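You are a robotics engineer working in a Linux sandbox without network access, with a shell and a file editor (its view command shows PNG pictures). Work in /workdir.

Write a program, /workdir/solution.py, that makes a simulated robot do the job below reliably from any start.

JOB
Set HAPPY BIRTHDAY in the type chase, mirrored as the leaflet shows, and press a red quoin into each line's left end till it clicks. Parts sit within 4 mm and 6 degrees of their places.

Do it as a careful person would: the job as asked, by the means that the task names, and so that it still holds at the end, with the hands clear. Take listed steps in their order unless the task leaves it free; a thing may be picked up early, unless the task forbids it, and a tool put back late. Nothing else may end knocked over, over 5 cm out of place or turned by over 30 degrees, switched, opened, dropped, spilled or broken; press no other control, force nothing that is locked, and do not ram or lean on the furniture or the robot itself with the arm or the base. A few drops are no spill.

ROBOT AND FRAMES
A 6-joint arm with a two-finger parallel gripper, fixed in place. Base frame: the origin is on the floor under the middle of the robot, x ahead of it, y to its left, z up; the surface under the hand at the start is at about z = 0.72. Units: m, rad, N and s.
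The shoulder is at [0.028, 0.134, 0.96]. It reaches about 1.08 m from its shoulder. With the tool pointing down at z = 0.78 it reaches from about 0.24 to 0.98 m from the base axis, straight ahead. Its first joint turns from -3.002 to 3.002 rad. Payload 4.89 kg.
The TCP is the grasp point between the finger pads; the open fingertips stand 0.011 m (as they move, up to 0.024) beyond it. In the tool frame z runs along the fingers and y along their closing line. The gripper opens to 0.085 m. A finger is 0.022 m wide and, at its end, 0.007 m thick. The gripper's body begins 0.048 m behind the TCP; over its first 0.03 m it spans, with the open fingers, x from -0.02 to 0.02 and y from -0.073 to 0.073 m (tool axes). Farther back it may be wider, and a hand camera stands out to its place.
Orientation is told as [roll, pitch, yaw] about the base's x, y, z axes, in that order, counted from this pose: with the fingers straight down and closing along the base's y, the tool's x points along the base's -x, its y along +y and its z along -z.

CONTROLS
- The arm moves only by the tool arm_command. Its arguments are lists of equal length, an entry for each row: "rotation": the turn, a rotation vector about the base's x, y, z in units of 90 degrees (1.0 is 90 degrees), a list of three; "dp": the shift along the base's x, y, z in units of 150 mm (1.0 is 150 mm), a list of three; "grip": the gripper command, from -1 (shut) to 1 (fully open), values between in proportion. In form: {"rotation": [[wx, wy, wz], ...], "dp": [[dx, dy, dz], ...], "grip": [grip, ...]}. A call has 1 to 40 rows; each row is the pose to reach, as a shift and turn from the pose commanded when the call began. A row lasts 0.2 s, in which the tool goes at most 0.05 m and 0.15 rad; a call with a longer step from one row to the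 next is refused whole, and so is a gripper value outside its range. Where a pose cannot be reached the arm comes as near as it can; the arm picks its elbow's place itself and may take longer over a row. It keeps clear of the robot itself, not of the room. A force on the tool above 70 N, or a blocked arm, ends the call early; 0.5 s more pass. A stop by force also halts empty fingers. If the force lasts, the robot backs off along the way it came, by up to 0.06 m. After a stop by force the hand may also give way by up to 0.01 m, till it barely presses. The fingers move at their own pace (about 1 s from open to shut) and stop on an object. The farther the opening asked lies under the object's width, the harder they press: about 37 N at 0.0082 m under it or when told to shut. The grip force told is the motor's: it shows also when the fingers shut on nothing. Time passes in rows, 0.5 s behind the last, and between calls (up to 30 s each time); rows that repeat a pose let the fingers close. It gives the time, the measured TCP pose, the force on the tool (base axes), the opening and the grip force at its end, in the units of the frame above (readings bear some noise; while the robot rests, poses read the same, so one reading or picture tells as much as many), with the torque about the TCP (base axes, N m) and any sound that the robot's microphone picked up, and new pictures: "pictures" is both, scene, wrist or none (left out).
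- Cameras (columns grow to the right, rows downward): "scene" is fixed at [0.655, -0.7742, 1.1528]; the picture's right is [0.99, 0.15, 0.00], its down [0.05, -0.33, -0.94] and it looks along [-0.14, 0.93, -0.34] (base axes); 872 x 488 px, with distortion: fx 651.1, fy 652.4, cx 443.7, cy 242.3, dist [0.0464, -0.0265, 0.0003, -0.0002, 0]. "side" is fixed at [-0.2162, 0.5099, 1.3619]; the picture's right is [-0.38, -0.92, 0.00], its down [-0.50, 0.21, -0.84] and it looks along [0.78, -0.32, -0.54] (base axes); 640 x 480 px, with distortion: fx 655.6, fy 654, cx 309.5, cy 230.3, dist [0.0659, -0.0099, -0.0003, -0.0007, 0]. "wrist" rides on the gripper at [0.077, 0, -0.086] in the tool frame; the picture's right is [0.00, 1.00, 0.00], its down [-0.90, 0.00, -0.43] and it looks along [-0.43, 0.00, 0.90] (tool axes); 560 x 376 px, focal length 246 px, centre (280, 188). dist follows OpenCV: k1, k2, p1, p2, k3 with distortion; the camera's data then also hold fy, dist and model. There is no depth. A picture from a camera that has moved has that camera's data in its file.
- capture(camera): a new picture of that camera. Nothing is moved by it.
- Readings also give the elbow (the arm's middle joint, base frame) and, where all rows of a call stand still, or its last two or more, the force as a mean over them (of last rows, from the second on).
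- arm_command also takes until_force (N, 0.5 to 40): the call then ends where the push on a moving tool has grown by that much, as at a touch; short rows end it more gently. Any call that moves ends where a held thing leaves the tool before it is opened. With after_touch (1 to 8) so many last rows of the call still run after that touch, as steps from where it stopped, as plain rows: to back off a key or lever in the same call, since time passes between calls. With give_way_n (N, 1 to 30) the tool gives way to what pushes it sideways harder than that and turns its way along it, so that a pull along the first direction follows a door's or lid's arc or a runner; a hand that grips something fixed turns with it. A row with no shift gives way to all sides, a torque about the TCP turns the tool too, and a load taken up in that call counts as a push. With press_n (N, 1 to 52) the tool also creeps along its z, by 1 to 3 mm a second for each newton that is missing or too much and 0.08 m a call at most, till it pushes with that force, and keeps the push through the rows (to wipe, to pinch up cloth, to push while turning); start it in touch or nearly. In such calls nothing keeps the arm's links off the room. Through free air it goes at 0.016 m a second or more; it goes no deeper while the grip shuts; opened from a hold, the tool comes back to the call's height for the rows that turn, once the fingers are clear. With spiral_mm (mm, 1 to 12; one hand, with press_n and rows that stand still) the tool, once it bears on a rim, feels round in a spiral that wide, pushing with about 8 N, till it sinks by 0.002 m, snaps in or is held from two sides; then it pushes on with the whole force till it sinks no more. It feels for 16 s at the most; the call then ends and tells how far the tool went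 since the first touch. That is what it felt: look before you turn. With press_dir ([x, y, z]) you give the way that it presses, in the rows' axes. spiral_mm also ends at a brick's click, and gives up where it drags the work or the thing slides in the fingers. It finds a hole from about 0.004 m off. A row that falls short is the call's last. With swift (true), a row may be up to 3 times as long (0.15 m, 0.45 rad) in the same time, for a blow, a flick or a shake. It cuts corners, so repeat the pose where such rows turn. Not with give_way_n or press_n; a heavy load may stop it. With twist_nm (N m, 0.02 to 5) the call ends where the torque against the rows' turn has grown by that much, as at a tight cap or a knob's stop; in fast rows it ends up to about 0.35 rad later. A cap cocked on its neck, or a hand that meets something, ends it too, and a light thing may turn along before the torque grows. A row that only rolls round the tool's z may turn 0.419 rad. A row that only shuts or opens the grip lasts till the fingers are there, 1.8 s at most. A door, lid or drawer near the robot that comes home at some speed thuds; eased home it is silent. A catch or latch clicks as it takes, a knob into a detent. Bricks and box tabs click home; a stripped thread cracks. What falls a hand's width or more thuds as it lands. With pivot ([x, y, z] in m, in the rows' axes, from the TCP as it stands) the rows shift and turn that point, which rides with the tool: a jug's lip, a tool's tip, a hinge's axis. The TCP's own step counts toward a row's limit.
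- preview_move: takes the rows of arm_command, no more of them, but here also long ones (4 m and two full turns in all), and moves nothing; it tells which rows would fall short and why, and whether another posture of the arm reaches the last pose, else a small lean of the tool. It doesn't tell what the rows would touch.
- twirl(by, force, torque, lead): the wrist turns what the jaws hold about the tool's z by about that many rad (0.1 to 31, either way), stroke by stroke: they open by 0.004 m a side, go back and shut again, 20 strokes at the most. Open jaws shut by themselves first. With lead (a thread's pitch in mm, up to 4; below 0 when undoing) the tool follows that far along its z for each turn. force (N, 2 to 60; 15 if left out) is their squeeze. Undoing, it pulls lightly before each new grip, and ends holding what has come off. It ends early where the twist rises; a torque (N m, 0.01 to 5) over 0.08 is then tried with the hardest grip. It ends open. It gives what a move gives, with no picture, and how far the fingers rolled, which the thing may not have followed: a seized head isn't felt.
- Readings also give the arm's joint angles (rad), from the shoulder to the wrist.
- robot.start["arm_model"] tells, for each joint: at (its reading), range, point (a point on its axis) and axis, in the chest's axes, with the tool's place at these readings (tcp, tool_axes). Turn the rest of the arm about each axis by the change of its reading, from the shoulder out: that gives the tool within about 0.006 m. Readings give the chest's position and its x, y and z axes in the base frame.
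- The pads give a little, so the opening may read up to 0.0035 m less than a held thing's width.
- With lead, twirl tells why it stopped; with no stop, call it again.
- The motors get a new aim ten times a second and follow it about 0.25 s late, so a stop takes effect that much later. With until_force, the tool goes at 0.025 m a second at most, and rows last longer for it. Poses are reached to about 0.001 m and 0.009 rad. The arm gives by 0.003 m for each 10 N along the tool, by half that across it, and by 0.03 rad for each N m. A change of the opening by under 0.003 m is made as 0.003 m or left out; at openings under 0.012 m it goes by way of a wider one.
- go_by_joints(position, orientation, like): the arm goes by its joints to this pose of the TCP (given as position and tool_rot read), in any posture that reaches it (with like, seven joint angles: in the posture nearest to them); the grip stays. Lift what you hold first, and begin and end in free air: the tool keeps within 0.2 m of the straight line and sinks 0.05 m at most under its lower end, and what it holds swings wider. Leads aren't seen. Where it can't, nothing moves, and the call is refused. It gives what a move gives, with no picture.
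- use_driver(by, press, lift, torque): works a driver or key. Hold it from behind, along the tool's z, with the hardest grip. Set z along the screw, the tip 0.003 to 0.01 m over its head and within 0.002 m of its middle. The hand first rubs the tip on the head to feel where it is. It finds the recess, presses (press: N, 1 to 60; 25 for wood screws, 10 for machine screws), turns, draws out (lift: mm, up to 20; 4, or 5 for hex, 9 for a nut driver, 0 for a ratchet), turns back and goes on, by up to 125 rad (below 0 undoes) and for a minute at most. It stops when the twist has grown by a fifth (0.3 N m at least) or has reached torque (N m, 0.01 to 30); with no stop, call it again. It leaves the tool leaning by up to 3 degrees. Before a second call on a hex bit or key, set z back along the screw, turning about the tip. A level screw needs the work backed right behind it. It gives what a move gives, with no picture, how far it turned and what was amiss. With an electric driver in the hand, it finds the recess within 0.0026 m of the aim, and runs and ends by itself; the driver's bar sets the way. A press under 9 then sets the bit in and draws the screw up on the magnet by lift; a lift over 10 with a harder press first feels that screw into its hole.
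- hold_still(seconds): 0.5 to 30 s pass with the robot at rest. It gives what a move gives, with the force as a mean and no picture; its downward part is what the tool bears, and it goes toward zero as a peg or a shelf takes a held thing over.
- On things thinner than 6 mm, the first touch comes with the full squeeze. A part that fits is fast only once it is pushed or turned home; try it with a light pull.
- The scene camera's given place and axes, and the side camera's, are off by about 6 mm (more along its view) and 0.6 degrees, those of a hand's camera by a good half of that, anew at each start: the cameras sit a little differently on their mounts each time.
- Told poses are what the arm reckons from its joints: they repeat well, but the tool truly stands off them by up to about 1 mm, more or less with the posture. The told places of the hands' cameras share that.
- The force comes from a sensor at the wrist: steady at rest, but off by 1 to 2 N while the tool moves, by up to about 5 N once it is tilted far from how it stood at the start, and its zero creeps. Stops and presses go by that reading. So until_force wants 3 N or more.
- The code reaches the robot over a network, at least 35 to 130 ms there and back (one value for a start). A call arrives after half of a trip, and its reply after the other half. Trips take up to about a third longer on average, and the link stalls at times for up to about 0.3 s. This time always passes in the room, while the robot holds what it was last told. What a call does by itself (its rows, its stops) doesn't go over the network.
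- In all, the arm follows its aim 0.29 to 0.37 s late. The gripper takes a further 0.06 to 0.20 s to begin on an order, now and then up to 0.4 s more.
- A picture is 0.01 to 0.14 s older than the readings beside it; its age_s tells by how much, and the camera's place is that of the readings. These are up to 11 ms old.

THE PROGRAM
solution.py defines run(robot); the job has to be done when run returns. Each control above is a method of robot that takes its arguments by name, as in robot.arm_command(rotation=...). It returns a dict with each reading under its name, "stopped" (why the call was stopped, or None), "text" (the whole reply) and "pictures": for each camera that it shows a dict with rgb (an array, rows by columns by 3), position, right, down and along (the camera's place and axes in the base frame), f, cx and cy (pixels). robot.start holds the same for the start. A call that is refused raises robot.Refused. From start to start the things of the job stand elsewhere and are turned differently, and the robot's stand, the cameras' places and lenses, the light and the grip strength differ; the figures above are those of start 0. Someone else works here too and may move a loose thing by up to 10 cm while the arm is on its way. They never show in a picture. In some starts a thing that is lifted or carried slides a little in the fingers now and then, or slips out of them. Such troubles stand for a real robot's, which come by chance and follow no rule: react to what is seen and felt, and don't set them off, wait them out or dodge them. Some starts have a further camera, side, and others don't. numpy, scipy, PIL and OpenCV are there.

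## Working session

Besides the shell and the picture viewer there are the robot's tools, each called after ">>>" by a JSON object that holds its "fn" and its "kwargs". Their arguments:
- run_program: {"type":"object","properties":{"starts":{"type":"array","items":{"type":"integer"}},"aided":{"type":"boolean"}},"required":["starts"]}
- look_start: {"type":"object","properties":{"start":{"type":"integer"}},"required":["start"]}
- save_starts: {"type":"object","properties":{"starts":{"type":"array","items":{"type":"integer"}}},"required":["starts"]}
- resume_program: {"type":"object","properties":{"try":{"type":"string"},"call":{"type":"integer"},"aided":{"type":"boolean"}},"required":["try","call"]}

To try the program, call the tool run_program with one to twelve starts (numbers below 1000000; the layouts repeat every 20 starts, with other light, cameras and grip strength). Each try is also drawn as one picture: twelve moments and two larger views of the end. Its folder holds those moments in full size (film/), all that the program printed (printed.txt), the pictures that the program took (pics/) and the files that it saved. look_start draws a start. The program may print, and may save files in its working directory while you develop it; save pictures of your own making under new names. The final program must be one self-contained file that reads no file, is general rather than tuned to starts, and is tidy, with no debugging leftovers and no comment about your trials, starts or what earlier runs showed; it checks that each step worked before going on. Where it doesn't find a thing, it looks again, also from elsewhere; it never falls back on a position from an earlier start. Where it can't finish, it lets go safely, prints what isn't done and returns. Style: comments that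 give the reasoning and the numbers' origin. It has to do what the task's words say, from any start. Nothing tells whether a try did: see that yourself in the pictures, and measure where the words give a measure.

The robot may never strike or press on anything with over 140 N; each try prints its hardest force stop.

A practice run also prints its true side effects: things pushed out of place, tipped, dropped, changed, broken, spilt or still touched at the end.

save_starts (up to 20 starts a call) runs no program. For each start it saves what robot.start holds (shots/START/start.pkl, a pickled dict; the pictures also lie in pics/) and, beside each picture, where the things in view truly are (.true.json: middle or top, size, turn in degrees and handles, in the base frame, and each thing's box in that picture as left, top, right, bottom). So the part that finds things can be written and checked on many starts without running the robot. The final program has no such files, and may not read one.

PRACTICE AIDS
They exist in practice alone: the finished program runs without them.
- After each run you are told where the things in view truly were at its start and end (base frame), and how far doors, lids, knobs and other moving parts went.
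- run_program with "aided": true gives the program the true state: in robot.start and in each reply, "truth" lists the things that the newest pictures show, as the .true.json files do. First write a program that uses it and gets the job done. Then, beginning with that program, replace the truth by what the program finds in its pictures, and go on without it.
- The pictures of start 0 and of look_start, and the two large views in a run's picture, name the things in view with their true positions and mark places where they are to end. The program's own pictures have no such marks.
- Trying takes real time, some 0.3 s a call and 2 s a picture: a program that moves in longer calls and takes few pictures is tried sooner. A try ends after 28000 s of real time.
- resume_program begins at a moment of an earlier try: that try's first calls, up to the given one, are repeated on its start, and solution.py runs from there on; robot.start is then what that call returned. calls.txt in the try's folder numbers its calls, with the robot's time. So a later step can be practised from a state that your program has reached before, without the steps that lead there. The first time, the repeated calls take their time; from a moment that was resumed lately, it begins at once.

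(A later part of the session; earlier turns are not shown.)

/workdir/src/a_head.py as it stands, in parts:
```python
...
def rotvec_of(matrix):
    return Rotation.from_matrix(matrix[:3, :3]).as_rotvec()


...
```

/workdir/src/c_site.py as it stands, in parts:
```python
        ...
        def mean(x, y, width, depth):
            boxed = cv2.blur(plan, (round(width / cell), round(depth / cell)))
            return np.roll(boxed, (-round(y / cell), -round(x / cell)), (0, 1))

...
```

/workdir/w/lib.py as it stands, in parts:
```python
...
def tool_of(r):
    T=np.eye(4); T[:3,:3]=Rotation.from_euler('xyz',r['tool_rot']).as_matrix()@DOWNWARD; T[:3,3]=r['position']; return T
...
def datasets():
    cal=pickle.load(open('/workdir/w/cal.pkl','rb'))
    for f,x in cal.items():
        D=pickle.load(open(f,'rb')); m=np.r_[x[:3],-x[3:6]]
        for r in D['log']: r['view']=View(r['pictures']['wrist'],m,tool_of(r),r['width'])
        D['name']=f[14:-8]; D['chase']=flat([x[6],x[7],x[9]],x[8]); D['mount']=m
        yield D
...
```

```bash
cd /workdir && cat src/c_site.py src/d_part.py
```

```text
# ------------------------------------------------------------------------------------------------
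# The chase
# ------------------------------------------------------------------------------------------------
def yellowness(rgb):
    return (rgb[..., 0] - rgb[..., 2]) / (rgb.sum(-1) + 30)


def spot_chase(view, centre, radius, cell):
    """The best match for a grey rectangle in a ring of wood: a score from 0 to 1, and its pose."""
    steps = np.arange(-int(radius / cell), int(radius / cell) + 1) * cell
    grid = np.stack(np.broadcast_arrays(steps[None], steps[:, None], 0.0), -1)
    wood = np.clip(yellowness(view.rgb) / 0.12, 0, 1)       # the board reads about 0.12, steel below 0
    best = (-np.inf, None)
    for yaw in np.radians(np.arange(0, 180, 3)):
        points = carry(flat(centre, yaw), grid)
        plan = sample(wood, view.project(points), 0.5)

        def mean(x, y, width, depth):
            boxed = cv2.blur(plan, (round(width / cell), round(depth / cell)))
            return np.roll(boxed, (-round(y / cell), -round(x / cell)), (0, 1))

        quarters = list(itertools.product((-1, 1), repeat=2))
        ring = [mean(0.145 * x, 0, 0.02, 0.12) for x in (-1, 1)]
        ring += [mean(0.06 * x, 0.082 * y, 0.12, 0.02) for x, y in quarters]
        inner = [mean(0.06 * x, 0.03 * y, 0.12, 0.06) for x, y in quarters]
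        score = (np.min(ring, 0) + np.mean(ring, 0) - np.max(inner, 0) - np.mean(inner, 0)) / 2
        peak = np.unravel_index(score.argmax(), score.shape)
        if score[peak] > best[0]:
            best = (score[peak], flat(points[peak], yaw))
    return best


def chase_rim():
    """Points along the outer edge of the chase's top, and the outward direction at each."""
    points, outward = [], []
    for axis, side in itertools.product((0, 1), (-1, 1)):
        for share in np.linspace(-0.93, 0.93, 28 if axis else 14):
            points.append(np.append(CHASE_HALF * ((share, side) if axis else (side, share)), 0))
            outward.append(side * np.eye(3)[axis])
    return np.array(points), np.array(outward)


RIM, RIM_OUTWARD = chase_rim()


def find_rim(view, chase, reach, clear):
    """Where steel turns to wood within `reach` px of the rim: which points, their pixels and normals."""
    points, outward = carry(chase, RIM), RIM_OUTWARD @ chase[:3, :3].T
    pixels = view.project(points)
    along = unit(view.project(points + 1e-4 * np.cross(UP, outward)) - pixels + 1e-9)
    across = along[:, ::-1] * [1, -1]
    across *= np.sign(((view.project(points + 1e-4 * outward) - pixels) * across).sum(1, keepdims=True))
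    offsets = np.arange(-reach - 1, reach + 1.1, 0.25)
    lines = pixels[:, None] + offsets[:, None] * across[:, None]
    profile = np.mean([sample(view.rgb[..., 0] - view.rgb[..., 2], lines + k * along[:, None], 0)
                       for k in range(-2, 3)], 0)
    rise = profile[:, 8:] - profile[:, :-8]
    weight = np.maximum(rise - 0.5 * rise.max(1, keepdims=True), 0) + 1e-9
    found = pixels + across * ((weight * offsets[4:-4]).sum(1) / weight.sum(1))[:, None]
    # An outer wall that faces the camera mirrors the board and makes the edge vague.
    usable = (rise.max(1) > 15) & (sample(clear, lines, 0).min(1) > 0.99) & (((view.eye - points) * outward).sum(1) < 0)
    return usable, found[usable], across[usable]


def fit_chase(views, chase, mount=None, reaches=(14, 8, 4, 2.5, 2.5), parts=()):
    """Fit the chase's place to its rim and, if a mount is given, the camera's mount along with it.

    Gives the chase, the mount and the number of rim points per picture that fit within 1 px.
    """
    clears = [view.clear * (1 - covered(parts, view)) for view in views]
    # Weak pulls toward the first guess settle what the pictures leave open. The task puts the
    # mount's error at about 4 mm and 0.006 rad; 0.3 px is the scatter of a rim point.
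    spread = np.array([0.01, 0.01, 0.03] + ([] if mount is None else [0.004] * 3 + [0.006] * 3))
    values = np.zeros(3) if mount is None else np.r_[0, 0, 0, mount]

    def apply(values):
        if mount is not None:
            for view in views:
                view.remount(values[3:])
        return chase @ flat((values[0], values[1], 0), values[2])

    def errors(values):
        points = carry(apply(values), RIM)
        return np.concatenate([((view.project(points[usable]) - found) * across).sum(1)
                               for view, (usable, found, across) in zip(views, rims)] + [0.3 * values / spread])

    for reach in reaches:
        current = apply(values)
        rims = [find_rim(view, current, reach, clear) for view, clear in zip(views, clears)]
        values = least_squares(errors, values, loss="soft_l1", f_scale=0.3, x_scale=1e-3).x
    support = (np.abs(errors(values)[:-len(values)]) < 1).sum() / len(views)
    return apply(values), values[3:], support


def facing_marks(chase, views):
    """The chase's pose with x toward the end that bears the two brass triangles."""
    def brass(side):
        marks = carry(chase, [(side * 0.1195, y, 0) for y, _ in LINES])
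        return np.mean([sample(yellowness(view.rgb), view.project(marks)[None], 0).mean()
                        for view in views if view.shows(marks) > 0.99] or [0])

    return chase if brass(1) > brass(-1) else chase @ flat((0, 0, 0), np.pi)


# ------------------------------------------------------------------------------------------------
# Colours
# ------------------------------------------------------------------------------------------------
# Means and spreads of (redness, yellowness, lightness) in log units. They are counted from the
# board's colour, which cancels the light and the camera's cast. Taken from labelled pictures.
COLOURS = {
    "board": (((0, 0.005, -0.03), (0.018, 0.045, 0.15)), ((0, 0.06, -0.33), (0.022, 0.055, 0.18))),
    "table": (((-0.24, -0.10, -0.27), (0.04, 0.035, 0.2)), ((-0.26, -0.08, -0.8), (0.06, 0.06, 0.35))),
    "steel": (((0.01, -0.27, -0.4), (0.03, 0.05, 0.5)),),
    "wall": (((-0.03, 0.08, -0.9), (0.08, 0.14, 0.35)),),           # the board's and the chase's sides
    "other": (((0.01, -0.17, -0.3), (0.03, 0.04, 0.5)), ((-0.23, 0.44, -0.35), (0.06, 0.1, 0.3))),
    "ink": (((0.11, -0.32, -0.85), (0.055, 0.07, 0.4)), ((0.06, -0.1, -1.5), (0.08, 0.15, 0.35))),
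    "lit wood": (((-0.01, 0.07, -0.1), (0.028, 0.075, 0.25)),),
    "dim wood": (((0, 0.25, -0.58), (0.045, 0.075, 0.24)),),
    "spacer": (((0.17, -0.07, -0.58), (0.04, 0.1, 0.25)), ((0.16, 0.19, -1.35), (0.06, 0.08, 0.3))),
    "quoin": (((0.68, -0.12, -0.6), (0.22, 0.17, 0.45)),),
}
MATERIALS = ("ink", "lit wood", "dim wood", "spacer", "quoin")


def shades(rgb):
    logs = np.log(blur(rgb, 0.7) + 12)
    return logs @ np.array([[1, 0, 1 / 3], [-1.55, 1, 1 / 3], [0.55, -1, 1 / 3]], np.float32)


def likelihood(shade, name):
    """The density of a colour class, with wide tails for noise and mixed pixels."""
    return np.mean([(1 + (((shade - np.float32(mean)) / np.float32(spread)) ** 2).sum(-1) / 8) ** -5.5 / np.prod(spread)
                    for mean, spread in COLOURS[name]], 0).astype(np.float32)


# ------------------------------------------------------------------------------------------------
# The work top
# ------------------------------------------------------------------------------------------------
class Site:
    """What stays put: the heights, the board, and a map of other things such as the leaflet."""
    CELL = 0.003
    EXTENT = (0.63, 0.51)       # half the map's size, about the chase

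    def __init__(self, chase, views):
        self.frame = chase
        self.board_z = chase[2, 3] - CHASE_HEIGHT
        self.table_z = self.board_z - BOARD_THICK
        x, y = (np.arange(-extent, extent, self.CELL) for extent in self.EXTENT)
        self.grid = carry(chase, np.stack(np.broadcast_arrays(x[None], y[:, None], 0.0), -1))
        ring = carry(chase, RIM + 0.022 * RIM_OUTWARD - CHASE_HEIGHT * UP)
        self.white = np.nanmedian(np.vstack([sample(self.masked(view, shades(view.rgb)), view.project(ring)[None])[0]
                                             for view in views]), 0)
        self.board, self.board_half, self.heights, self.foreign = None, None, None, None

    @staticmethod
    def masked(view, image):
        return np.where(view.clear.reshape(view.clear.shape + (1,) * (image.ndim - 2)) > 0, image, np.nan).astype(np.float32)

    def plan(self, view, image, height):
        """An image as it lies on the map at this height; NaN where the view doesn't show it."""
        return sample(self.masked(view, image), view.project(self.grid * [1, 1, 0] + height * UP))

    def look_up(self, chart, points, outside):
        cells = ((points - self.frame[:3, 3]) @ self.frame[:3, :2] + self.EXTENT) / self.CELL
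        return sample(chart, cells.reshape(1, -1, 2), outside).reshape(points.shape[:-1])

    def square(self, size):
        return np.ones((round(size / self.CELL) | 1,) * 2, np.uint8)

    def chart(self, views):
        """Find the board's outline, and take all that is neither board nor table for an obstacle."""
        seen = {"board": [], "table": [], "cloth": []}
        for view in views:
            shade = shades(view.rgb) - self.white
            rest = likelihood(shade, "dim wood") + likelihood(shade, "other") + 5
            seen["board"].append(self.plan(view, likelihood(shade, "board") > rest, self.board_z))
            seen["table"].append(self.plan(view, likelihood(shade, "table") > rest, self.table_z))
            seen["cloth"].append(self.plan(view, (shade[..., 0] < -0.12) & (shade[..., 1] > 0.25), self.table_z + 0.015))
        votes = {name: np.nansum(plans, 0) / np.maximum(np.isfinite(plans).sum(0), 1) for name, plans in seen.items()}
        under_chase = outside_by(self.frame, CHASE_HALF + 0.012, self.grid) < 0
        wood = cv2.morphologyEx(((votes["board"] > 0.45) | under_chase).astype(np.uint8), cv2.MORPH_OPEN, self.square(0.027))
        pieces = cv2.connectedComponents(wood)[1]
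        points = self.grid[pieces == pieces[under_chase][0]][:, :2]
        middle, size, angle = cv2.minAreaRect(points.astype(np.float32))
        self.board = flat((*middle, self.board_z), np.radians(angle))
        self.board_half = np.array(size) / 2

        bare = (np.nan_to_num(seen["table"]).max(0) > 0.7) | (outside_by(self.board, self.board_half, self.grid) < 0.004)
        # What is thinner than 60 mm is a loose part; those are kept clear of by their models.
        self.foreign = cv2.morphologyEx((~bare).astype(np.uint8), cv2.MORPH_OPEN, self.square(0.06))
        # The folded cloth is 25 mm high and the tray 55. The leaflet leans back from its foot, rising
        # 1.9 mm in each. As pictures from above don't tell a tray from a leaflet, both get both.
        cloth = cv2.morphologyEx((votes["cloth"] > 0.4).astype(np.uint8), cv2.MORPH_CLOSE, self.square(0.09))
        cloth = cv2.dilate(cloth, self.square(0.03))
        inward = cv2.distanceTransform(self.foreign * (1 - cloth), cv2.DIST_L2, 5) * self.CELL
        rise = np.where(cloth > 0, 0.025, np.clip(1.9 * inward, 0.055, 0.28))
        self.heights = (self.table_z + self.foreign * rise).astype(np.float32)

    def off_board(self, points):
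        return outside_by(self.board, self.board_half, points)

    def floor(self, points):
        return np.where(self.off_board(points) < 0, self.board_z, self.table_z)

    def evidence(self, view, chase):
        """For each pixel and material, from -1 to 1: how much likelier it is than what lies behind."""
        def region(frame, half, z, grow):
            mask = np.zeros(view.rgb.shape[:2], np.uint8)
            corners = np.array([(1, 1), (-1, 1), (-1, -1), (1, -1), (1, 1)]) * (half + grow)
            edge = np.linspace(corners[:-1], corners[1:], 20, axis=1).reshape(-1, 2)
            points = carry(frame, np.c_[edge, np.full(len(edge), z)])
            points = points[(points - view.eye) @ view.frame[:3, 2] > 0.03]
            if len(points) > 2:
                cv2.fillConvexPoly(mask, cv2.convexHull(view.project(points).astype(np.int32)), 1)
            return mask.astype(np.float32)

        shade = shades(view.rgb) - self.white
        board, board_core = (region(self.board, self.board_half, 0, grow) for grow in (0.005, -0.005))
        steel, steel_core = (region(chase, CHASE_HALF, 0, grow) for grow in (0.002, -0.002))
        walls = np.maximum(np.maximum(board, region(self.board, self.board_half, -BOARD_THICK, 0.005)) - board_core,
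                           np.maximum(steel, region(chase, CHASE_HALF, -CHASE_HEIGHT, 0.003)) - steel_core)
        behind = (board * (1 - steel_core) * likelihood(shade, "board") + steel * likelihood(shade, "steel")
                  + (1 - board_core) * (likelihood(shade, "table") + 0.2 * likelihood(shade, "other"))
                  + walls * likelihood(shade, "wall"))
        floor = 3       # the density of colours that fit no class
        ratios = np.stack([(likelihood(shade, name) + floor) / (behind + floor) for name in MATERIALS], -1)
        return np.clip(np.log(ratios) / 3, -1, 1) * view.clear[..., None]


def outside_by(frame, half, points):
    """How far points lie outside a rectangle, seen from above; below 0 within it."""
    return (np.abs((points - frame[:3, 3]) @ frame[:3, :2]) - half).max(-1)


# ------------------------------------------------------------------------------------------------
# Parts: a drawn model, fitted to pictures
# ------------------------------------------------------------------------------------------------
# The corners of each side of a box (see CORNERS), in the order -x, +x, -y, +y, -z, +z.
SIDES = ((0, 1, 3, 2), (4, 5, 7, 6), (0, 1, 5, 4), (2, 3, 7, 6), (0, 2, 6, 4), (1, 3, 7, 5))
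GLYPH_WALL, GLYPH_FACE = 7, 8       # labels in a drawing; 0 is the background, 1 to 6 are the sides
FINE = 4                            # drawings are made this much finer than the picture


class Part:
    def __init__(self, kind, frame):
        self.kind, self.frame = kind, frame
        self.letter = kind in OUTLINES
        self.width = WIDTH[kind]
        body = PLAIN_HEIGHT.get(kind, SHOULDER)
        self.low = np.array([-self.width / 2, -BODY / 2, 0])
        self.high = np.array([self.width / 2, BODY / 2, body])
        self.height = FACE if self.letter else body

    def at(self, frame):
        return Part(self.kind, frame)

    @property
    def middle(self):
        return carry(self.frame, (self.low + self.high) / 2)

    @property
    def corners(self):
        return carry(self.frame, box_corners(self.low, (*self.high[:2], self.height)))

    @property
    def tilt(self):
        return np.arccos(np.clip(self.frame[2, 2], -1, 1))

    def draw(self, view, origin, size, fine=FINE):
        """The labels of what the camera sees of the part, in a window of its picture."""
        canvas = np.zeros((size[1] * fine, size[0] * fine), np.uint8)
        eye = (view.eye - self.frame[:3, 3]) @ self.frame[:3, :3]

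        def pixels(points):         # with four bits behind the point, as OpenCV takes them
            return np.rint(((view.project(carry(self.frame, points)) - origin + 0.5) * fine - 0.5) * 16).astype(np.int32)

        def draw_body():
            corners = pixels(box_corners(self.low, self.high))
            for k, side in enumerate(SIDES):
                if eye[k // 2] > self.high[k // 2] if k % 2 else eye[k // 2] < self.low[k // 2]:
                    cv2.fillConvexPoly(canvas, corners[list(side)], k + 1, shift=4)

        def draw_glyph():           # its walls as a stack of slices
            rings = OUTLINES[self.kind]
            ends = np.cumsum([len(ring) for ring in rings])[:-1]
            outline = np.vstack(rings)
            foot, face = (pixels(np.c_[outline, np.full(len(outline), z)]) for z in (SHOULDER, FACE))
            for share in np.linspace(0, 1, 5):
                label = GLYPH_FACE if share == 1 and eye[2] > FACE else GLYPH_WALL
                cv2.fillPoly(canvas, np.split((foot + share * (face - foot)).astype(np.int32), ends), label, shift=4)

        if self.letter and eye[2] <= SHOULDER:
            draw_glyph()
        draw_body()
        if self.letter and eye[2] > SHOULDER:
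            draw_glyph()
        return canvas

    def window(self, view, margin):
        """Origin and size of the picture's window round the part, or None if little of it is in view."""
        pixels = view.project(self.corners)
        origin = np.maximum(np.floor(pixels.min(0)) - margin, 0).astype(int)
        size = np.minimum(np.ceil(pixels.max(0)) + margin, view.size).astype(int) - origin
        return (origin, size) if size.min() > 2 * margin else None


def crop(image, origin, size):
    return image[origin[1]:origin[1] + size[1], origin[0]:origin[0] + size[0]]


class Overlay:
    """A part's drawing laid over one picture, in the colours that suit the picture best.

    Light, glare and colour cast vary, so each side's colour is solved for, and the background is
    continued inward from around the part. Only the places of the edges say where the part is.
    """
    LENS_BLUR = 0.8     # px

    def __init__(self, part, view, window, smoothing):
        self.view, self.window = view, window
        self.sigma = np.hypot(self.LENS_BLUR, smoothing)
        raw = crop(view.rgb, *window)
        clear = crop(view.clear, *window)
        self.seen = blur(raw * clear[..., None], smoothing) / (blur(clear, smoothing)[..., None] + 1e-6)
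        canvas = part.draw(view, *window)
        labels = [k for k in range(1, 9) if (canvas == k).any()]
        cover = np.stack([self.shrink((canvas == k).astype(np.float32), 0) for k in labels or [1]], -1)
        inside = cover.sum(-1) > 0.02
        around = clear * (1 - cv2.dilate(inside.astype(np.float32), np.ones((3, 3), np.uint8)))
        self.background = ((blur(raw * around[..., None], 2) + 1e-3 * blur(raw * around[..., None], 8))
                           / (blur(around, 2) + 1e-3 * blur(around, 8) + 1e-9)[..., None])
        reach = 2 * int(self.sigma + 2) + 1
        self.used = (cv2.dilate(inside.astype(np.uint8), np.ones((reach, reach), np.uint8)) * clear) > 0
        cover = blur(cover, self.sigma).reshape(cover.shape)[self.used].astype(float)
        target = self.seen[self.used] - (1 - cover.sum(1, keepdims=True)) * self.background[self.used]
        mean = raw[inside].mean(0) if inside.any() else np.zeros(3)
        colours = mean + np.linalg.solve(cover.T @ cover + 2 * np.eye(cover.shape[1]),
                                         cover.T @ (target - cover.sum(1, keepdims=True) * mean))
        self.palette = np.tile(np.append(mean, 1), (9, 1)).astype(np.float32)
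        self.palette[labels or [1], :3] = colours
        self.palette[0] = 0
        self.error = target - cover @ colours

    def shrink(self, fine, sigma):
        return blur(cv2.resize(fine, tuple(self.window[1]), interpolation=cv2.INTER_AREA), sigma)

    def paint(self, part):
        painted = self.shrink(self.palette.take(part.draw(self.view, *self.window), axis=0), self.sigma)[self.used]
        return painted[:, :3] + (1 - painted[:, 3:]) * self.background[self.used]


def moved(part, step):
    """The part after a shift and a turn about its middle, given as six numbers in the base's axes."""
    return part.at(shifted(turned(part.frame, step[3:], part.middle), step[:3]))


SLIDING = np.eye(6)[[0, 1, 5]]      # the ways in which a part that lies flat can move
FREE = np.eye(6)


def fit_part(part, views, freedoms, smoothings=(2.5, 2.5, 1.2, 1.2, 0, 0)):
    """Gauss-Newton from blurred to sharp; pixels that are off by much more than 25 levels count less."""
    for smoothing in smoothings:
        normal, gradient = np.zeros((len(freedoms),) * 2), np.zeros(len(freedoms))
        probes = freedoms * np.repeat([0.0005, 0.0005 / 0.015], 3)      # each moves the edges by about 0.5 mm
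        for view in views:
            window = part.window(view, 8)
            if window is None:
                continue
            overlay = Overlay(part, view, window, smoothing)
            slopes = np.array([(overlay.paint(moved(part, probe)) - overlay.paint(moved(part, -probe))) / 2
                               for probe in probes]).reshape(len(probes), -1)
            weights = np.repeat(1 / (1 + (norm(overlay.error) / 25) ** 2), 3)
            normal += (slopes * weights) @ slopes.T
            gradient += (slopes * weights) @ overlay.error.ravel()
        step = np.linalg.solve(normal + (1e-3 * np.trace(normal) / len(normal) + 1) * np.eye(len(normal)), gradient)
        # Solving for the colours soaks up part of every error, so the steps come out short.
        part = moved(part, np.clip(1.5 * step, -10, 10) @ probes)
    return part


def covered(parts, view):
    """1 where the picture shows one of these parts."""
    mask = np.zeros(view.rgb.shape[:2], np.uint8)
    for part in parts:
        mask |= part.draw(view, np.zeros(2), view.size, 1)
    return cv2.dilate((mask > 0).astype(np.float32), np.ones((5, 5), np.uint8))
```

```bash
cd /workdir && cat w/lib.py w/base.py w/collect.py w/t8.py
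```

```text
import glob,pickle,time,sys
src=''.join(open(f).read() for f in sorted(glob.glob('/workdir/src/*.py')))
exec(compile(src,'src','exec'),globals())
def tool_of(r):
    T=np.eye(4); T[:3,:3]=Rotation.from_euler('xyz',r['tool_rot']).as_matrix()@DOWNWARD; T[:3,3]=r['position']; return T
def kind_of(th): return {'spacing':'spacer','spring':'quoin'}.get(th['name'].split()[0]) or th['name'].split()[1].upper()
def truth_part(th):
    c=np.array(th['centre']); c[2]=0.720 if c[2]<0.735 else 0.7288
    return Part(kind_of(th),flat(c,np.radians(th['yaw'])))
def datasets():
    cal=pickle.load(open('/workdir/w/cal.pkl','rb'))
    for f,x in cal.items():
        D=pickle.load(open(f,'rb')); m=np.r_[x[:3],-x[3:6]]
        for r in D['log']: r['view']=View(r['pictures']['wrist'],m,tool_of(r),r['width'])
        D['name']=f[14:-8]; D['chase']=flat([x[6],x[7],x[9]],x[8]); D['mount']=m
        yield D
def outline(im,part,view,s,col=(0,255,0),off=(0,0)):
    c=part.draw(view,np.array(off),np.array([im.shape[1]//s,im.shape[0]//s]),s)
    e=(c!=np.roll(c,1,0))|(c!=np.roll(c,1,1)); im[:e.shape[0],:e.shape[1]][e]=col
def tile(part,view,s=3,n=100,more=()):
    p=view.project(part.middle); o=np.clip((p-n/2).astype(int),0,view.size-n)
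    im=cv2.resize(crop(view.rgb*(0.6+0.4*view.clear[...,None])+(1-view.clear[...,None])*[40,0,40],o,(n,n)),None,fx=s,fy=s,interpolation=cv2.INTER_CUBIC).clip(0,255).astype(np.uint8)
    for q in more: outline(im,q,view,s,(255,0,255),o)
    outline(im,part,view,s,(0,255,0),o); return im
def sheet(ims,cols,fn='/workdir/w/m.png'):
    ims=list(ims)
    while len(ims)%cols: ims.append(ims[0]*0)
    cv2.imwrite(fn,np.vstack([np.hstack(ims[i:i+cols]) for i in range(0,len(ims),cols)])[...,::-1].astype(np.uint8))
import numpy as np, cv2, pickle, time
from scipy.spatial.transform import Rotation as Rot
R0=np.diag([-1.,1.,-1.])
def Rx(a): return Rot.from_rotvec([a,0,0]).as_matrix()
def Ry(a): return Rot.from_rotvec([0,a,0]).as_matrix()
def toolR(rpy): return Rot.from_euler('xyz',rpy).as_matrix()@R0
def wrap(a): return (a+np.pi)%(2*np.pi)-np.pi
def posture(p,R):
    W=p-0.242*R[:,2]-[0.06,0,0.96]; rho=np.hypot(W[0],W[1]); q1=np.arctan2(W[1],W[0])-np.arcsin(min(1,0.1333/rho))
    n=np.array([-np.sin(q1),np.cos(q1),0]); a=np.cross(R[:,2],n); a/=np.linalg.norm(a)
    V=W-0.0997*a-0.1333*n
    return q1,np.linalg.norm(V),np.arctan2(-(R[:,1]@a)*-1,R[:,1]@n)
class Arm:
    def __init__(s,robot):
        s.r=robot; s.last=robot.start; s.p=np.array(robot.start['position'],float); s.R=toolR(robot.start['tool_rot']); s.g=1.0; s.log=[]
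    def go(s,p=None,R=None,g=None,step=0.045,ang=0.14,hold=0,pics=None,tag=None,**kw):
        p=s.p if p is None else np.array(p,float); R=s.R if R is None else R; g=s.g if g is None else g
        q0=posture(s.p,s.R); q1=posture(p,R)
        dyaw=(q1[0]-q1[2])-(q0[0]-q0[2])
        rest=Rot.from_matrix(R@(Rz(dyaw)@s.R).T).as_rotvec(); d=p-s.p
        n=max(1,int(np.ceil(np.linalg.norm(d)/step)),int(np.ceil((abs(dyaw)+np.linalg.norm(rest))/ang)))
        F=[(i+1)/n for i in range(n)]+[1]*hold; p0,Ra=s.p,s.R
        poses=[(p0+d*f,turn(Rz(dyaw*(f-1))@rest*f)@Rz(dyaw*f)@Ra) for f in F]
        while poses:
            part,poses=poses[:20],poses[20:]
            k=dict(kw)
            if pics and not poses: k['pictures']=pics
            r=s.r.arm_command(rotation=[list(Rot.from_matrix(Q@s.R.T).as_rotvec()/(np.pi/2)) for _,Q in part],dp=[list((x-s.p)/0.15) for x,_ in part],grip=[g]*len(part),**k)
            s.p,s.R=part[-1]; s.g=g; s.last=r
            if r['stopped'] or np.linalg.norm(s.p-r['position'])>0.003:
                print('STOP',str(r['stopped'])[:60],s.p.round(4),r['position'],r['text'].splitlines()[-1][:150] if not r['stopped'] else ''); s.p=np.array(r['position']); s.R=toolR(r['tool_rot']); break
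        if pics: r['tag']=tag; r['cmd']=(p,R); s.log.append(r)
        return r
def run(robot):
    a=Arm(robot); t=time.time()
    sc,c,al=max((find_chase(View(p),(0.4,0.3),0.8,0.006) for p in robot.start['pictures'].values()),key=lambda x:x[0])
    if Rz(al)[:2,1]@c[:2]<0: al-=np.pi
    def W(u,v,z): return np.array([c[0],c[1],0])+Rz(al)@[u,v,z]
    def shoot(p,yaw,tag,pitch=0,roll=0,g=1,hold=2):
        R=Rz(al+yaw)@Ry(pitch)@Rx(roll)@R0; p=np.array(p,float)
        rad=np.array([p[0]-0.06,p[1],0]); rad/=np.linalg.norm(rad)
        for k in range(30):
            if posture(p,R)[1]<0.805: break
            R=turn(np.cross(rad,[0,0,1])*0.02)@R
        r=a.go(p,R,g=g,hold=hold,pics='wrist',tag=tag)
        return r
    a.go(a.p*[1,1,0]+[0,0,max(1.0,a.p[2])])
    r=shoot(W(0,-0.06,1.0),np.pi/2,'first')
    sc,c,al2=find_chase(View(r['pictures']['wrist']),c,0.25,0.003); al=al+wrap(2*(al2-al))/2
    for yaw,pitch,roll in((0,0,0),(0.7,0,0),(np.pi-0.7,0,0),(np.pi,0,0),(np.pi,0.4,0),(0,0.4,0)):
        shoot(W(-np.cos(yaw)*0.03*(pitch>0),0,0.85 if pitch==0 else 0.81),yaw,'cal',pitch,roll)
    for u,v in((0,0.08),(0.27,0.05),(0.27,-0.18),(0,-0.18),(-0.27,-0.18),(-0.27,0.08)):
        p=W(u,v,0.93)
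        rr=np.hypot(p[0]-0.06,p[1])
        if rr<0.3: p[:2]=[0.06,0]+(p[:2]-[0.06,0])*0.3/rr
        shoot(p,np.pi/2,'survey')
    T={}
    for r in [robot.start]+a.log:
        for th in r['truth']: T[(th['name'],tuple(th['centre']))]=th
    T=sorted(T.values(),key=lambda th:np.arctan2(th['centre'][1],th['centre'][0]),reverse=True)
    for th in T:
        P=np.array(th['centre']); y=wrap(np.radians(th['yaw'])-al)
        if np.sin(y)<0: y=wrap(y+np.pi)
        uv=Rz(-al)@(P-W(0,0,0))
        if uv[1]>0.09: y=np.pi/2
        a.go(a.p*[1,1,0]+[0,0,0.82]) if a.p[2]<0.815 else None
        if np.hypot(P[0]-0.06,P[1])<0.25: continue
        shoot([P[0],P[1],0.82],y,('hover',th),g=0.3,hold=1)
        if th['tilt']>5:
            shoot([P[0],P[1],0.82]+Rz(al+y)@[0.07,0.0,0],y,('hover2',th),g=0.3,hold=1) if uv[1]<0.05 else shoot([P[0],P[1],0.83]+Rz(al)@[0.06,0.0,0],y,('hover2',th),g=0.3,hold=1)
    pickle.dump(dict(log=a.log,truth=T,c=c,al=al),open('log.pkl','wb'))
    print(round(time.time()-t))
import sys; sys.path.insert(0,'w')
from lib import *
ims=[]
for D in datasets():
    if D['name'] not in sys.argv[1:]: continue
    t=time.time()
    V=[r['view'] for r in D['log'][:7]]
    c0=flat([*D['c'][:2],0.744],D['al'])
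    ch,m,sup=fit_chase(V,c0,np.zeros(6)); ch=facing_marks(ch,V); print(D['name'],ch[:3,3].round(4),yaw_of(ch),(m*1000).round(1),sup)
    S=[r['view'] for r in D['log'] if r['tag'] in('first','survey')]
    site=Site(ch,V); site.chart(S); print(site.white,site.board_half*2,carry(np.linalg.inv(ch),site.board[:3,3]),yaw_of(site.board)-yaw_of(ch),time.time()-t)
    mos=np.nan_to_num(np.nanmedian([site.plan(v,v.rgb,0.725) for v in S],0))
    E=[site.evidence(v,ch) for v in S]
    P=np.array([site.plan(v,e.max(-1),0.739) for v,e in zip(S,E)]); occ=np.nansum(P,0)/np.maximum(np.isfinite(P).sum(0),2)
    o=np.dstack([np.clip(occ,0,1)*255,np.clip(occ,0,1)*255,(site.heights-0.72)/0.12*255]).clip(0,255)
    ims+= [cv2.resize(x[::-1],None,fx=1.4,fy=1.4) for x in (mos,o)]
    e=E[-1]; ims.append(cv2.resize(np.dstack([np.maximum(e[...,2],e[...,4]),np.maximum(e[...,1],e[...,3]),np.maximum(e[...,0],e[...,3])]).clip(0,1)*255,ims[-1].shape[1::-1])); print(time.time()-t)
sheet(ims,3)
```

View /workdir/start0/pics/000_scene.png

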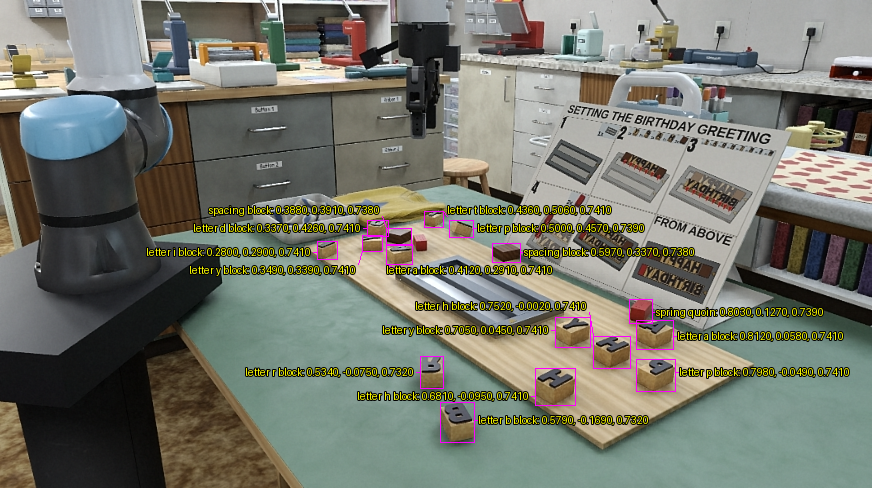

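```bash
cd /workdir && python w/t8.py 103 111 116 | tail -3; python - <<'E'
import sys; sys.path.insert(0,'w')
from lib import *
for D in datasets():
    print(D['name'],len(D['log']),[ (th['name'][:14],th['tilt']) for th in D['truth'] if th['tilt']>3], len(D['truth']))
print(D['truth'][0])
E
```

```text
116 [0.5966 0.1263 0.744 ] -0.7858143012700783 [ 0.6 -3.7  8.7  6.4 -4.3 -4.7] 58.57142857142857
[0.02114887 0.22653243 5.154814  ] [0.27900001 0.72000003] [-2.73932574e-08  1.94999350e-02 -1.50000000e-02] 1.5707963457472016 0.6795065402984619
1.8559870719909668
7 32 [('letter t block', 79), ('letter p block', 23), ('letter r block', 20)] 16
9 32 [('spacing block', 22), ('letter i block', 90), ('letter a block', 25)] 16
103 29 [] 16
104 29 [] 16
110 31 [('letter t block', 26), ('letter r block', 17)] 16
111 30 [('letter p block', 90)] 16
114 29 [('letter r block', 21)] 16
115 32 [('letter t block', 24), ('letter b block', 90), ('letter r block', 28)] 16
116 32 [('spacing block', 22), ('letter a block', 16), ('letter b block', 90)] 16
119 34 [('letter p block', 25), ('spacing block', 16), ('letter a block', 13), ('letter b block', 24), ('letter h block', 23)] 16
{'name': 'letter p block', 'centre': [0.158, 0.726, 0.739], 'size': [0.024, 0.036, 0.023], 'yaw': 19.0, 'tilt': 25, 'foot_top_z': [0.72, 0.758]}/workdir/w/t8.py:12: RuntimeWarning: All-NaN slice encountered
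  mos=np.nan_to_num(np.nanmedian([site.plan(v,v.rgb,0.725) for v in S],0))
```

View /workdir/w/m.png

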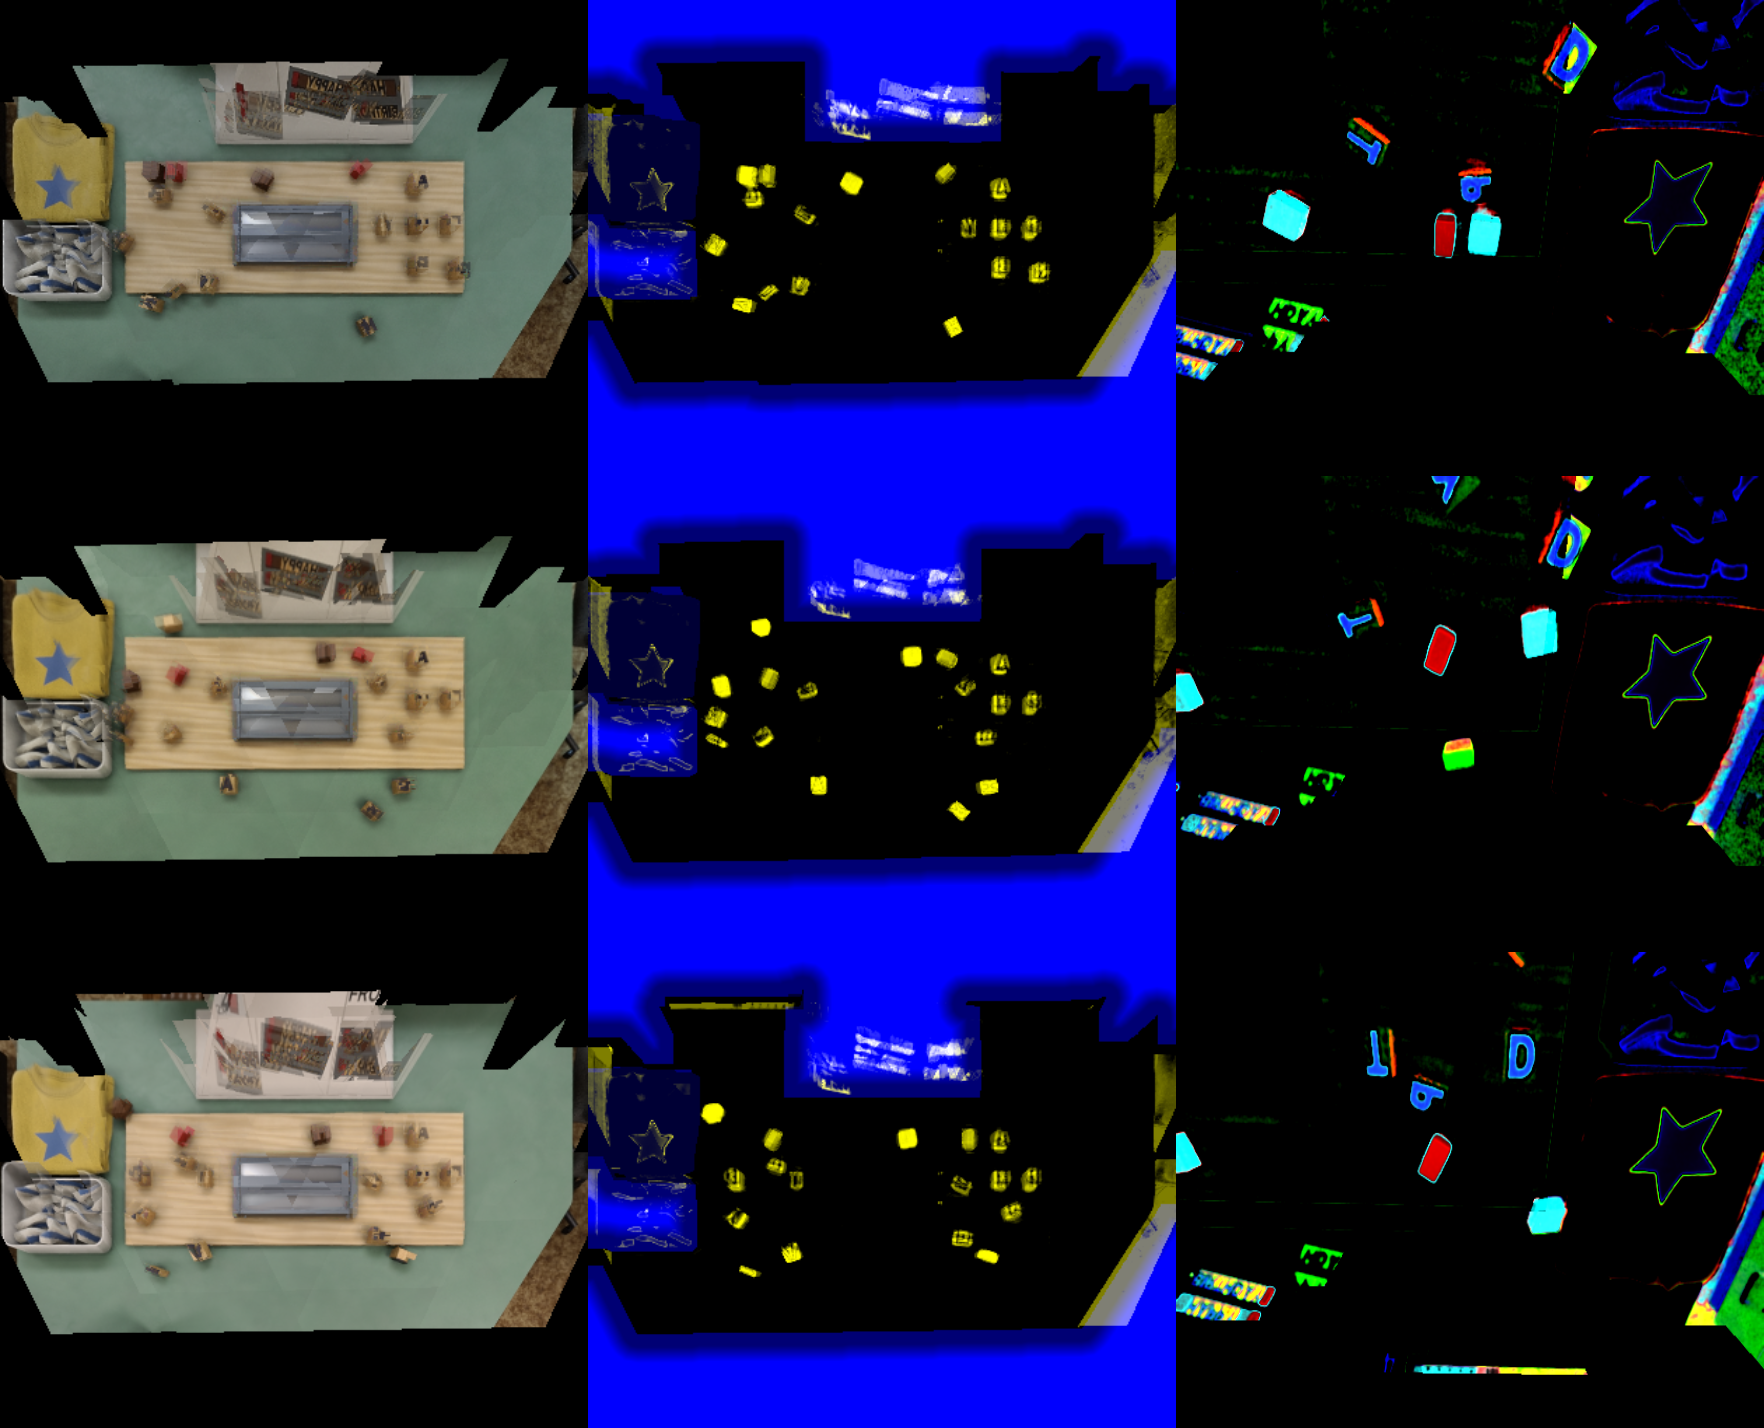

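```bash
cd /workdir && python - <<'E'
import sys; sys.path.insert(0,'w')
from lib import *
np.set_printoptions(precision=2,suppress=True,linewidth=150)
for D in datasets():
    if D['name'] not in('103','111'): continue
    for r in D['log'][:20]:
        p,R=r['cmd']; T=tool_of(r); C=r['view'].told
        rel=np.linalg.inv(T)@C
        print((T[:3,3]-p)*1000, rotvec_of(T[:3,:3]@R.T)*1000, rel[:3,3]*1000, rotvec_of(rel)*1000, r['wrist_force'])
print(r['text'])
print({k:v for k,v in r.items() if k not in('text','pictures','truth','view','cmd','tag')})
E
```

```text
[ 0.15 -0.17  0.  ] [ 0.05 -2.83 -1.85] [ 76.33   0.6  -85.75] [-349.3  -347.84 1539.38] [0.0, -0.7, -0.3]
[-0.15 -0.04 -0.1 ] [-0.77  3.52 -0.05] [ 77.31   0.73 -85.85] [-349.35 -349.76 1539.4 ] [0.0, -0.6, 0.1]
[-0.15 -0.04  0.1 ] [-2.86  2.2  -2.05] [ 76.84   0.88 -86.05] [-349.29 -348.73 1540.43] [-1.0, 0.1, -0.6]
[-0.05  0.06  0.2 ] [-1.99 -0.21  1.35] [ 75.83  -0.43 -85.85] [-349.02 -347.42 1539.38] [-1.2, -0.4, 0.4]
[0.05 0.06 0.3 ] [-2.83 -0.05 -1.65] [ 76.28  -0.46 -85.85] [-348.73 -349.12 1540.95] [-0.7, -0.3, 0.6]
[-0.53 -0.    0.  ] [ 2.72  0.16 -0.87] [ 76.22  -0.51 -86.2 ] [-349.55 -347.92 1541.06] [-0.8, -0.3, -0.4]
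[ 0.33  0.02 -0.1 ] [-1.95  3.28 -0.5 ] [ 77.47   0.67 -85.66] [-348.42 -348.72 1540.31] [0.2, -0.2, 0.8]
[-0.22 -0.29 -0.2 ] [-1.44  1.39  0.15] [ 76.33   0.56 -85.65] [-349.07 -348.74 1540.21] [-0.2, -0.5, -0.6]
[-0.01 -0.15 -0.3 ] [-1.44  1.39  0.15] [ 76.4    0.35 -86.05] [-349.08 -347.83 1540.73] [-0.8, -0.4, 0.4]
[-0.23 -0.2  -0.6 ] [-1.44  1.39  0.15] [ 76.18   0.84 -85.95] [-348.96 -348.03 1541.  ] [-0.3, 0.2, 1.3]
[0.09 0.04 0.  ] [-1.44  1.39  0.15] [ 76.33   0.7  -85.75] [-348.78 -348.13 1540.72] [0.0, -0.1, 0.3]
[-0.03 -0.21 -0.2 ] [-1.44  1.39  0.15] [ 76.33   0.42 -85.85] [-348.57 -349.05 1540.7 ] [0.1, -1.0, -0.1]
[-0.    0.25 -0.1 ] [-1.44  1.39  0.15] [ 76.33   0.56 -86.05] [-348.78 -348.46 1540.3 ] [0.3, -0.2, 0.8]
[-0.1 -0.1 -0.3] [ 0.   0.  -1.6] [ 76.12  -0.22 -86.  ] [-349.92 -348.25 1540.56] [-0.6, -0.3, 0.8]
[-0.2 -0.5 -0.5] [ 2.83  0.04 -5.85] [ 76.2    0.35 -85.95] [-348.63 -347.09 1539.18] [0.1, 0.1, 0.4]
[ 0.1  0.1 -0.7] [-1.73 -1.   -0.6 ] [ 76.56   0.57 -86.  ] [-348.35 -347.95 1539.4 ] [0.0, 0.1, 0.1]
[-0.2  0.4 -0.7] [-1.21  4.85 -5.12] [ 76.21   0.59 -85.89] [-350.04 -348.52 1539.86] [-0.8, -0.4, 0.2]
[-0.1  0.5 -0.3] [-1.    0.05 -1.44] [ 76.1    0.11 -85.82] [-348.31 -348.02 1539.57] [0.3, 0.4, 0.5]
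[ 0.  -0.1 -0.5] [-0.9   3.9   2.11] [ 76.57   0.72 -86.09] [-349.27 -348.73 1541.24] [-1.3, 0.2, 0.0]
[ 0.3 -0.1  0.1] [ 4.45 -2.27  3.41] [ 75.9   -0.43 -85.73] [-350.15 -347.08 1541.04] [-0.4, 0.5, 0.2]
[-0.25  0.21  0.  ] [ 0.05 -2.83 -1.85] [ 76.64  -0.53 -85.85] [-349.3  -348.73 1543.02] [0.0, 0.4, 0.0]
[-0.29  0.64  0.  ] [-1.49  4.22  1.95] [ 76.27  -0.28 -85.65] [-349.74 -348.94 1542.67] [-0.1, -0.6, -0.2]
[-0.29  0.64  0.1 ] [-3.86  2.26  1.95] [ 76.62  -0.69 -85.74] [-350.55 -348.34 1542.93] [-0.6, -0.3, -0.3]
[-0.39  0.74  0.  ] [-1.79 -2.19 -3.65] [ 77.46  -0.22 -85.84] [-349.05 -349.37 1541.78] [0.1, -0.1, -0.3]
[-0.39  0.74  0.  ] [-1.39 -1.44  0.35] [ 77.61   0.32 -85.94] [-347.64 -350.49 1542.43] [0.3, 0.2, 0.3]
[-0.27 -0.12  0.4 ] [ 0.   -0.   -1.65] [ 76.96   0.45 -85.8 ] [-348.36 -349.45 1541.79] [-0.2, -0.2, 0.4]
[-0.41  0.4   0.1 ] [-1.98  1.92 -1.89] [ 76.05  -0.02 -86.19] [-348.73 -348.6  1541.52] [1.1, -0.8, 0.2]
[0.23 0.4  0.2 ] [ 1.44 -1.39  1.15] [ 76.71  -0.48 -85.85] [-348.89 -348.72 1541.67] [-0.4, -0.4, -0.3]
[-0.25 -0.37 -0.2 ] [0.   0.   1.15] [ 77.1  -0.4 -85.9] [-350.45 -349.49 1541.86] [-0.1, -0.2, 0.0]
[-0.18  0.48 -0.5 ] [ 1.44 -1.39  1.15] [ 76.86  -0.9  -86.45] [-348.72 -348.9  1541.13] [0.4, -0.5, -0.2]
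[-0.35  0.52  0.  ] [0.   0.   1.15] [ 77.1   -0.69 -85.9 ] [-350.13 -350.68 1541.45] [-0.2, -0.2, -0.4]
[0.07 0.17 0.2 ] [ 1.44 -1.39  1.15] [ 77.21  -0.4  -85.85] [-348.62 -348.75 1542.02] [0.0, -0.4, -0.1]
[-0.14  0.04 -0.1 ] [0.   0.   1.15] [ 77.03  -0.62 -85.9 ] [-349.99 -349.68 1541.51] [0.3, -0.6, -0.5]
[-0.1  0.5  0. ] [1.89 0.65 1.39] [ 76.95  -0.51 -86.1 ] [-349.75 -348.69 1542.64] [-0.5, 0.5, 0.8]
[0.4 0.1 0.3] [-2.58  1.15 -2.32] [ 77.41  -0.03 -85.85] [-349.72 -350.01 1541.64] [-0.7, -0.6, 0.0]
[0.1 0.  0. ] [ 1.12  1.66 -3.59] [ 76.08  -0.57 -86.15] [-349.81 -347.53 1542.46] [-0.4, 0.2, 0.2]
[ 0.1  0.  -0.2] [-2.21  4.91  0.14] [ 77.1   -0.46 -85.92] [-349.02 -349.05 1542.61] [0.1, 0.3, -0.2]
[ 0.04 -0.42  0.2 ] [-1.39 -1.44  0.15] [ 77.16  -0.44 -86.  ] [-349.24 -349.36 1541.99] [-1.1, 1.0, 0.1]
[-0.3  0.5  0.5] [-0.38 -1.96 -2.81] [ 77.19  -0.52 -85.9 ] [-348.72 -349.38 1543.35] [0.2, 0.5, -0.2]
[-0.2 -0.4  0.2] [ 2.65 -1.41 -0.1 ] [ 77.08  -0.47 -85.83] [-349.4  -349.65 1541.61] [-0.7, -0.1, -0.1]
clock: 59.4
position: [0.5148, 0.3456, 0.8202]
tool_rot: [0.0, -0.003, 1.082]
wrist_force: [-0.7, -0.1, -0.1]
torque: [-0.01, -0.1, -0.01]
width: 0.055
grasp_force: 0.0
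joint angles: [0.412, 0.443, 0.0, 1.93, 2.377, 1.569, -0.67]
elbow: [0.2239, 0.0799, 1.344]
joints allow a turn about the tool's z of: [3.665, -2.269]
chest position: [0.0001, 0.0001, 0.9601]
chest axes: [[1.0, -0.0001, 0.0], [0.0001, 1.0, 0.0], [0.0, 0.0, 1.0]]
{'stopped': None, 'clock': 59.4, 'position': [0.5148, 0.3456, 0.8202], 'tool_rot': [0.0, -0.003, 1.082], 'wrist_force': [-0.7, -0.1, -0.1], 'torque': [-0.01, -0.1, -0.01], 'width': 0.055, 'grasp_force': 0.0, 'joint angles': [0.412, 0.443, 0.0, 1.93, 2.377, 1.569, -0.67], 'elbow': [0.2239, 0.0799, 1.344], "joints allow a turn about the tool's z of": [3.665, -2.269], 'chest position': [0.0001, 0.0001, 0.9601], 'chest axes': [[1.0, -0.0001, 0.0], [0.0001, 1.0, 0.0], [0.0, 0.0, 1.0]]}
```

```bash
cd /workdir && python - <<'E'
import sys; sys.path.insert(0,'w')
from lib import *
np.set_printoptions(precision=2,suppress=True,linewidth=150)
for D in datasets():
    A=[];b=[];rv=[]
    for r in D['log']:
        C=r['view'].told; A.append(np.c_[C[:3,:3],np.eye(3)]); b.append(C[:3,3]-r['position']); rv.append(rotvec_of(np.linalg.inv(tool_of(r))@C))
    A=np.vstack(A);b=np.concatenate(b); x=np.linalg.lstsq(A,b,rcond=None)[0]
    Rr=Rotation.from_rotvec(np.mean(rv,0)).as_matrix()
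    print(D['name'],Rr@x[:3]*1000,x[3:]*1000,(A@x-b).std()*1000,np.mean(rv,0)*1000, D['chase'][:3,3]*1000)
p=r['pictures']['wrist']; print({k:v for k,v in p.items() if k!='rgb'}); print(Rr.round(5))
E
```

```text
7 [ 76.77   0.04 -86.06] [ 0.6  -0.53 -0.21] 0.1399120314448252 [-348.24 -348.7  1541.57] [482.67 559.62 743.8 ]
9 [ 76.75  -0.01 -86.32] [-0.47 -0.48 -0.4 ] 0.14105463446226213 [-348.48 -348.3  1543.16] [431.83 509.73 743.8 ]
103 [ 76.82  -0.05 -85.86] [-0.04  0.79  0.02] 0.13040849293651643 [-349.15 -348.16 1540.33] [595.28 126.49 743.8 ]
104 [ 76.9    0.02 -86.14] [-0.47  0.44 -0.22] 0.15209438993825483 [-348.41 -350.02 1544.89] [431.74 610.81 743.8 ]
110 [ 76.74   0.01 -86.07] [ 0.52  0.   -0.23] 0.16470822470862925 [-348.39 -348.68 1542.91] [332.3  660.03 743.8 ]
111 [ 76.84   0.   -86.62] [ 0.26 -0.5  -0.69] 0.14586584338711955 [-349.22 -349.33 1542.17] [595.75 196.3  743.8 ]
114 [ 76.77   0.15 -86.23] [-0.36 -0.63 -0.35] 0.17173162669848424 [-347.49 -349.91 1542.89] [332.63 509.34 743.8 ]
115 [ 76.87  -0.02 -86.66] [ 0.65 -0.2  -0.76] 0.1528392399653893 [-350.03 -349.25 1542.11] [432.8  510.26 743.8 ]
116 [ 76.84   0.   -86.24] [ 0.85  0.16 -0.39] 0.1423388485381648 [-349.07 -349.24 1541.65] [596.58 126.26 743.8 ]
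119 [ 76.84   0.05 -86.29] [ 0.09 -0.63 -0.36] 0.12510673317824533 [-348.31 -348.86 1542.12] [482.54 559.21 743.8 ]
{'position': array([0.82, 0.43, 0.91]), 'right': array([-0.68, -0.73,  0.  ]), 'down': array([-0.66,  0.61,  0.43]), 'along': array([-0.32,  0.29, -0.9 ]), 'f': 246.5, 'cx': 280.0, 'cy': 188.0, 'age_s': 0.027}
[[ 0.   -0.9  -0.43]
 [ 1.    0.   -0.  ]
 [ 0.   -0.43  0.9 ]]
```

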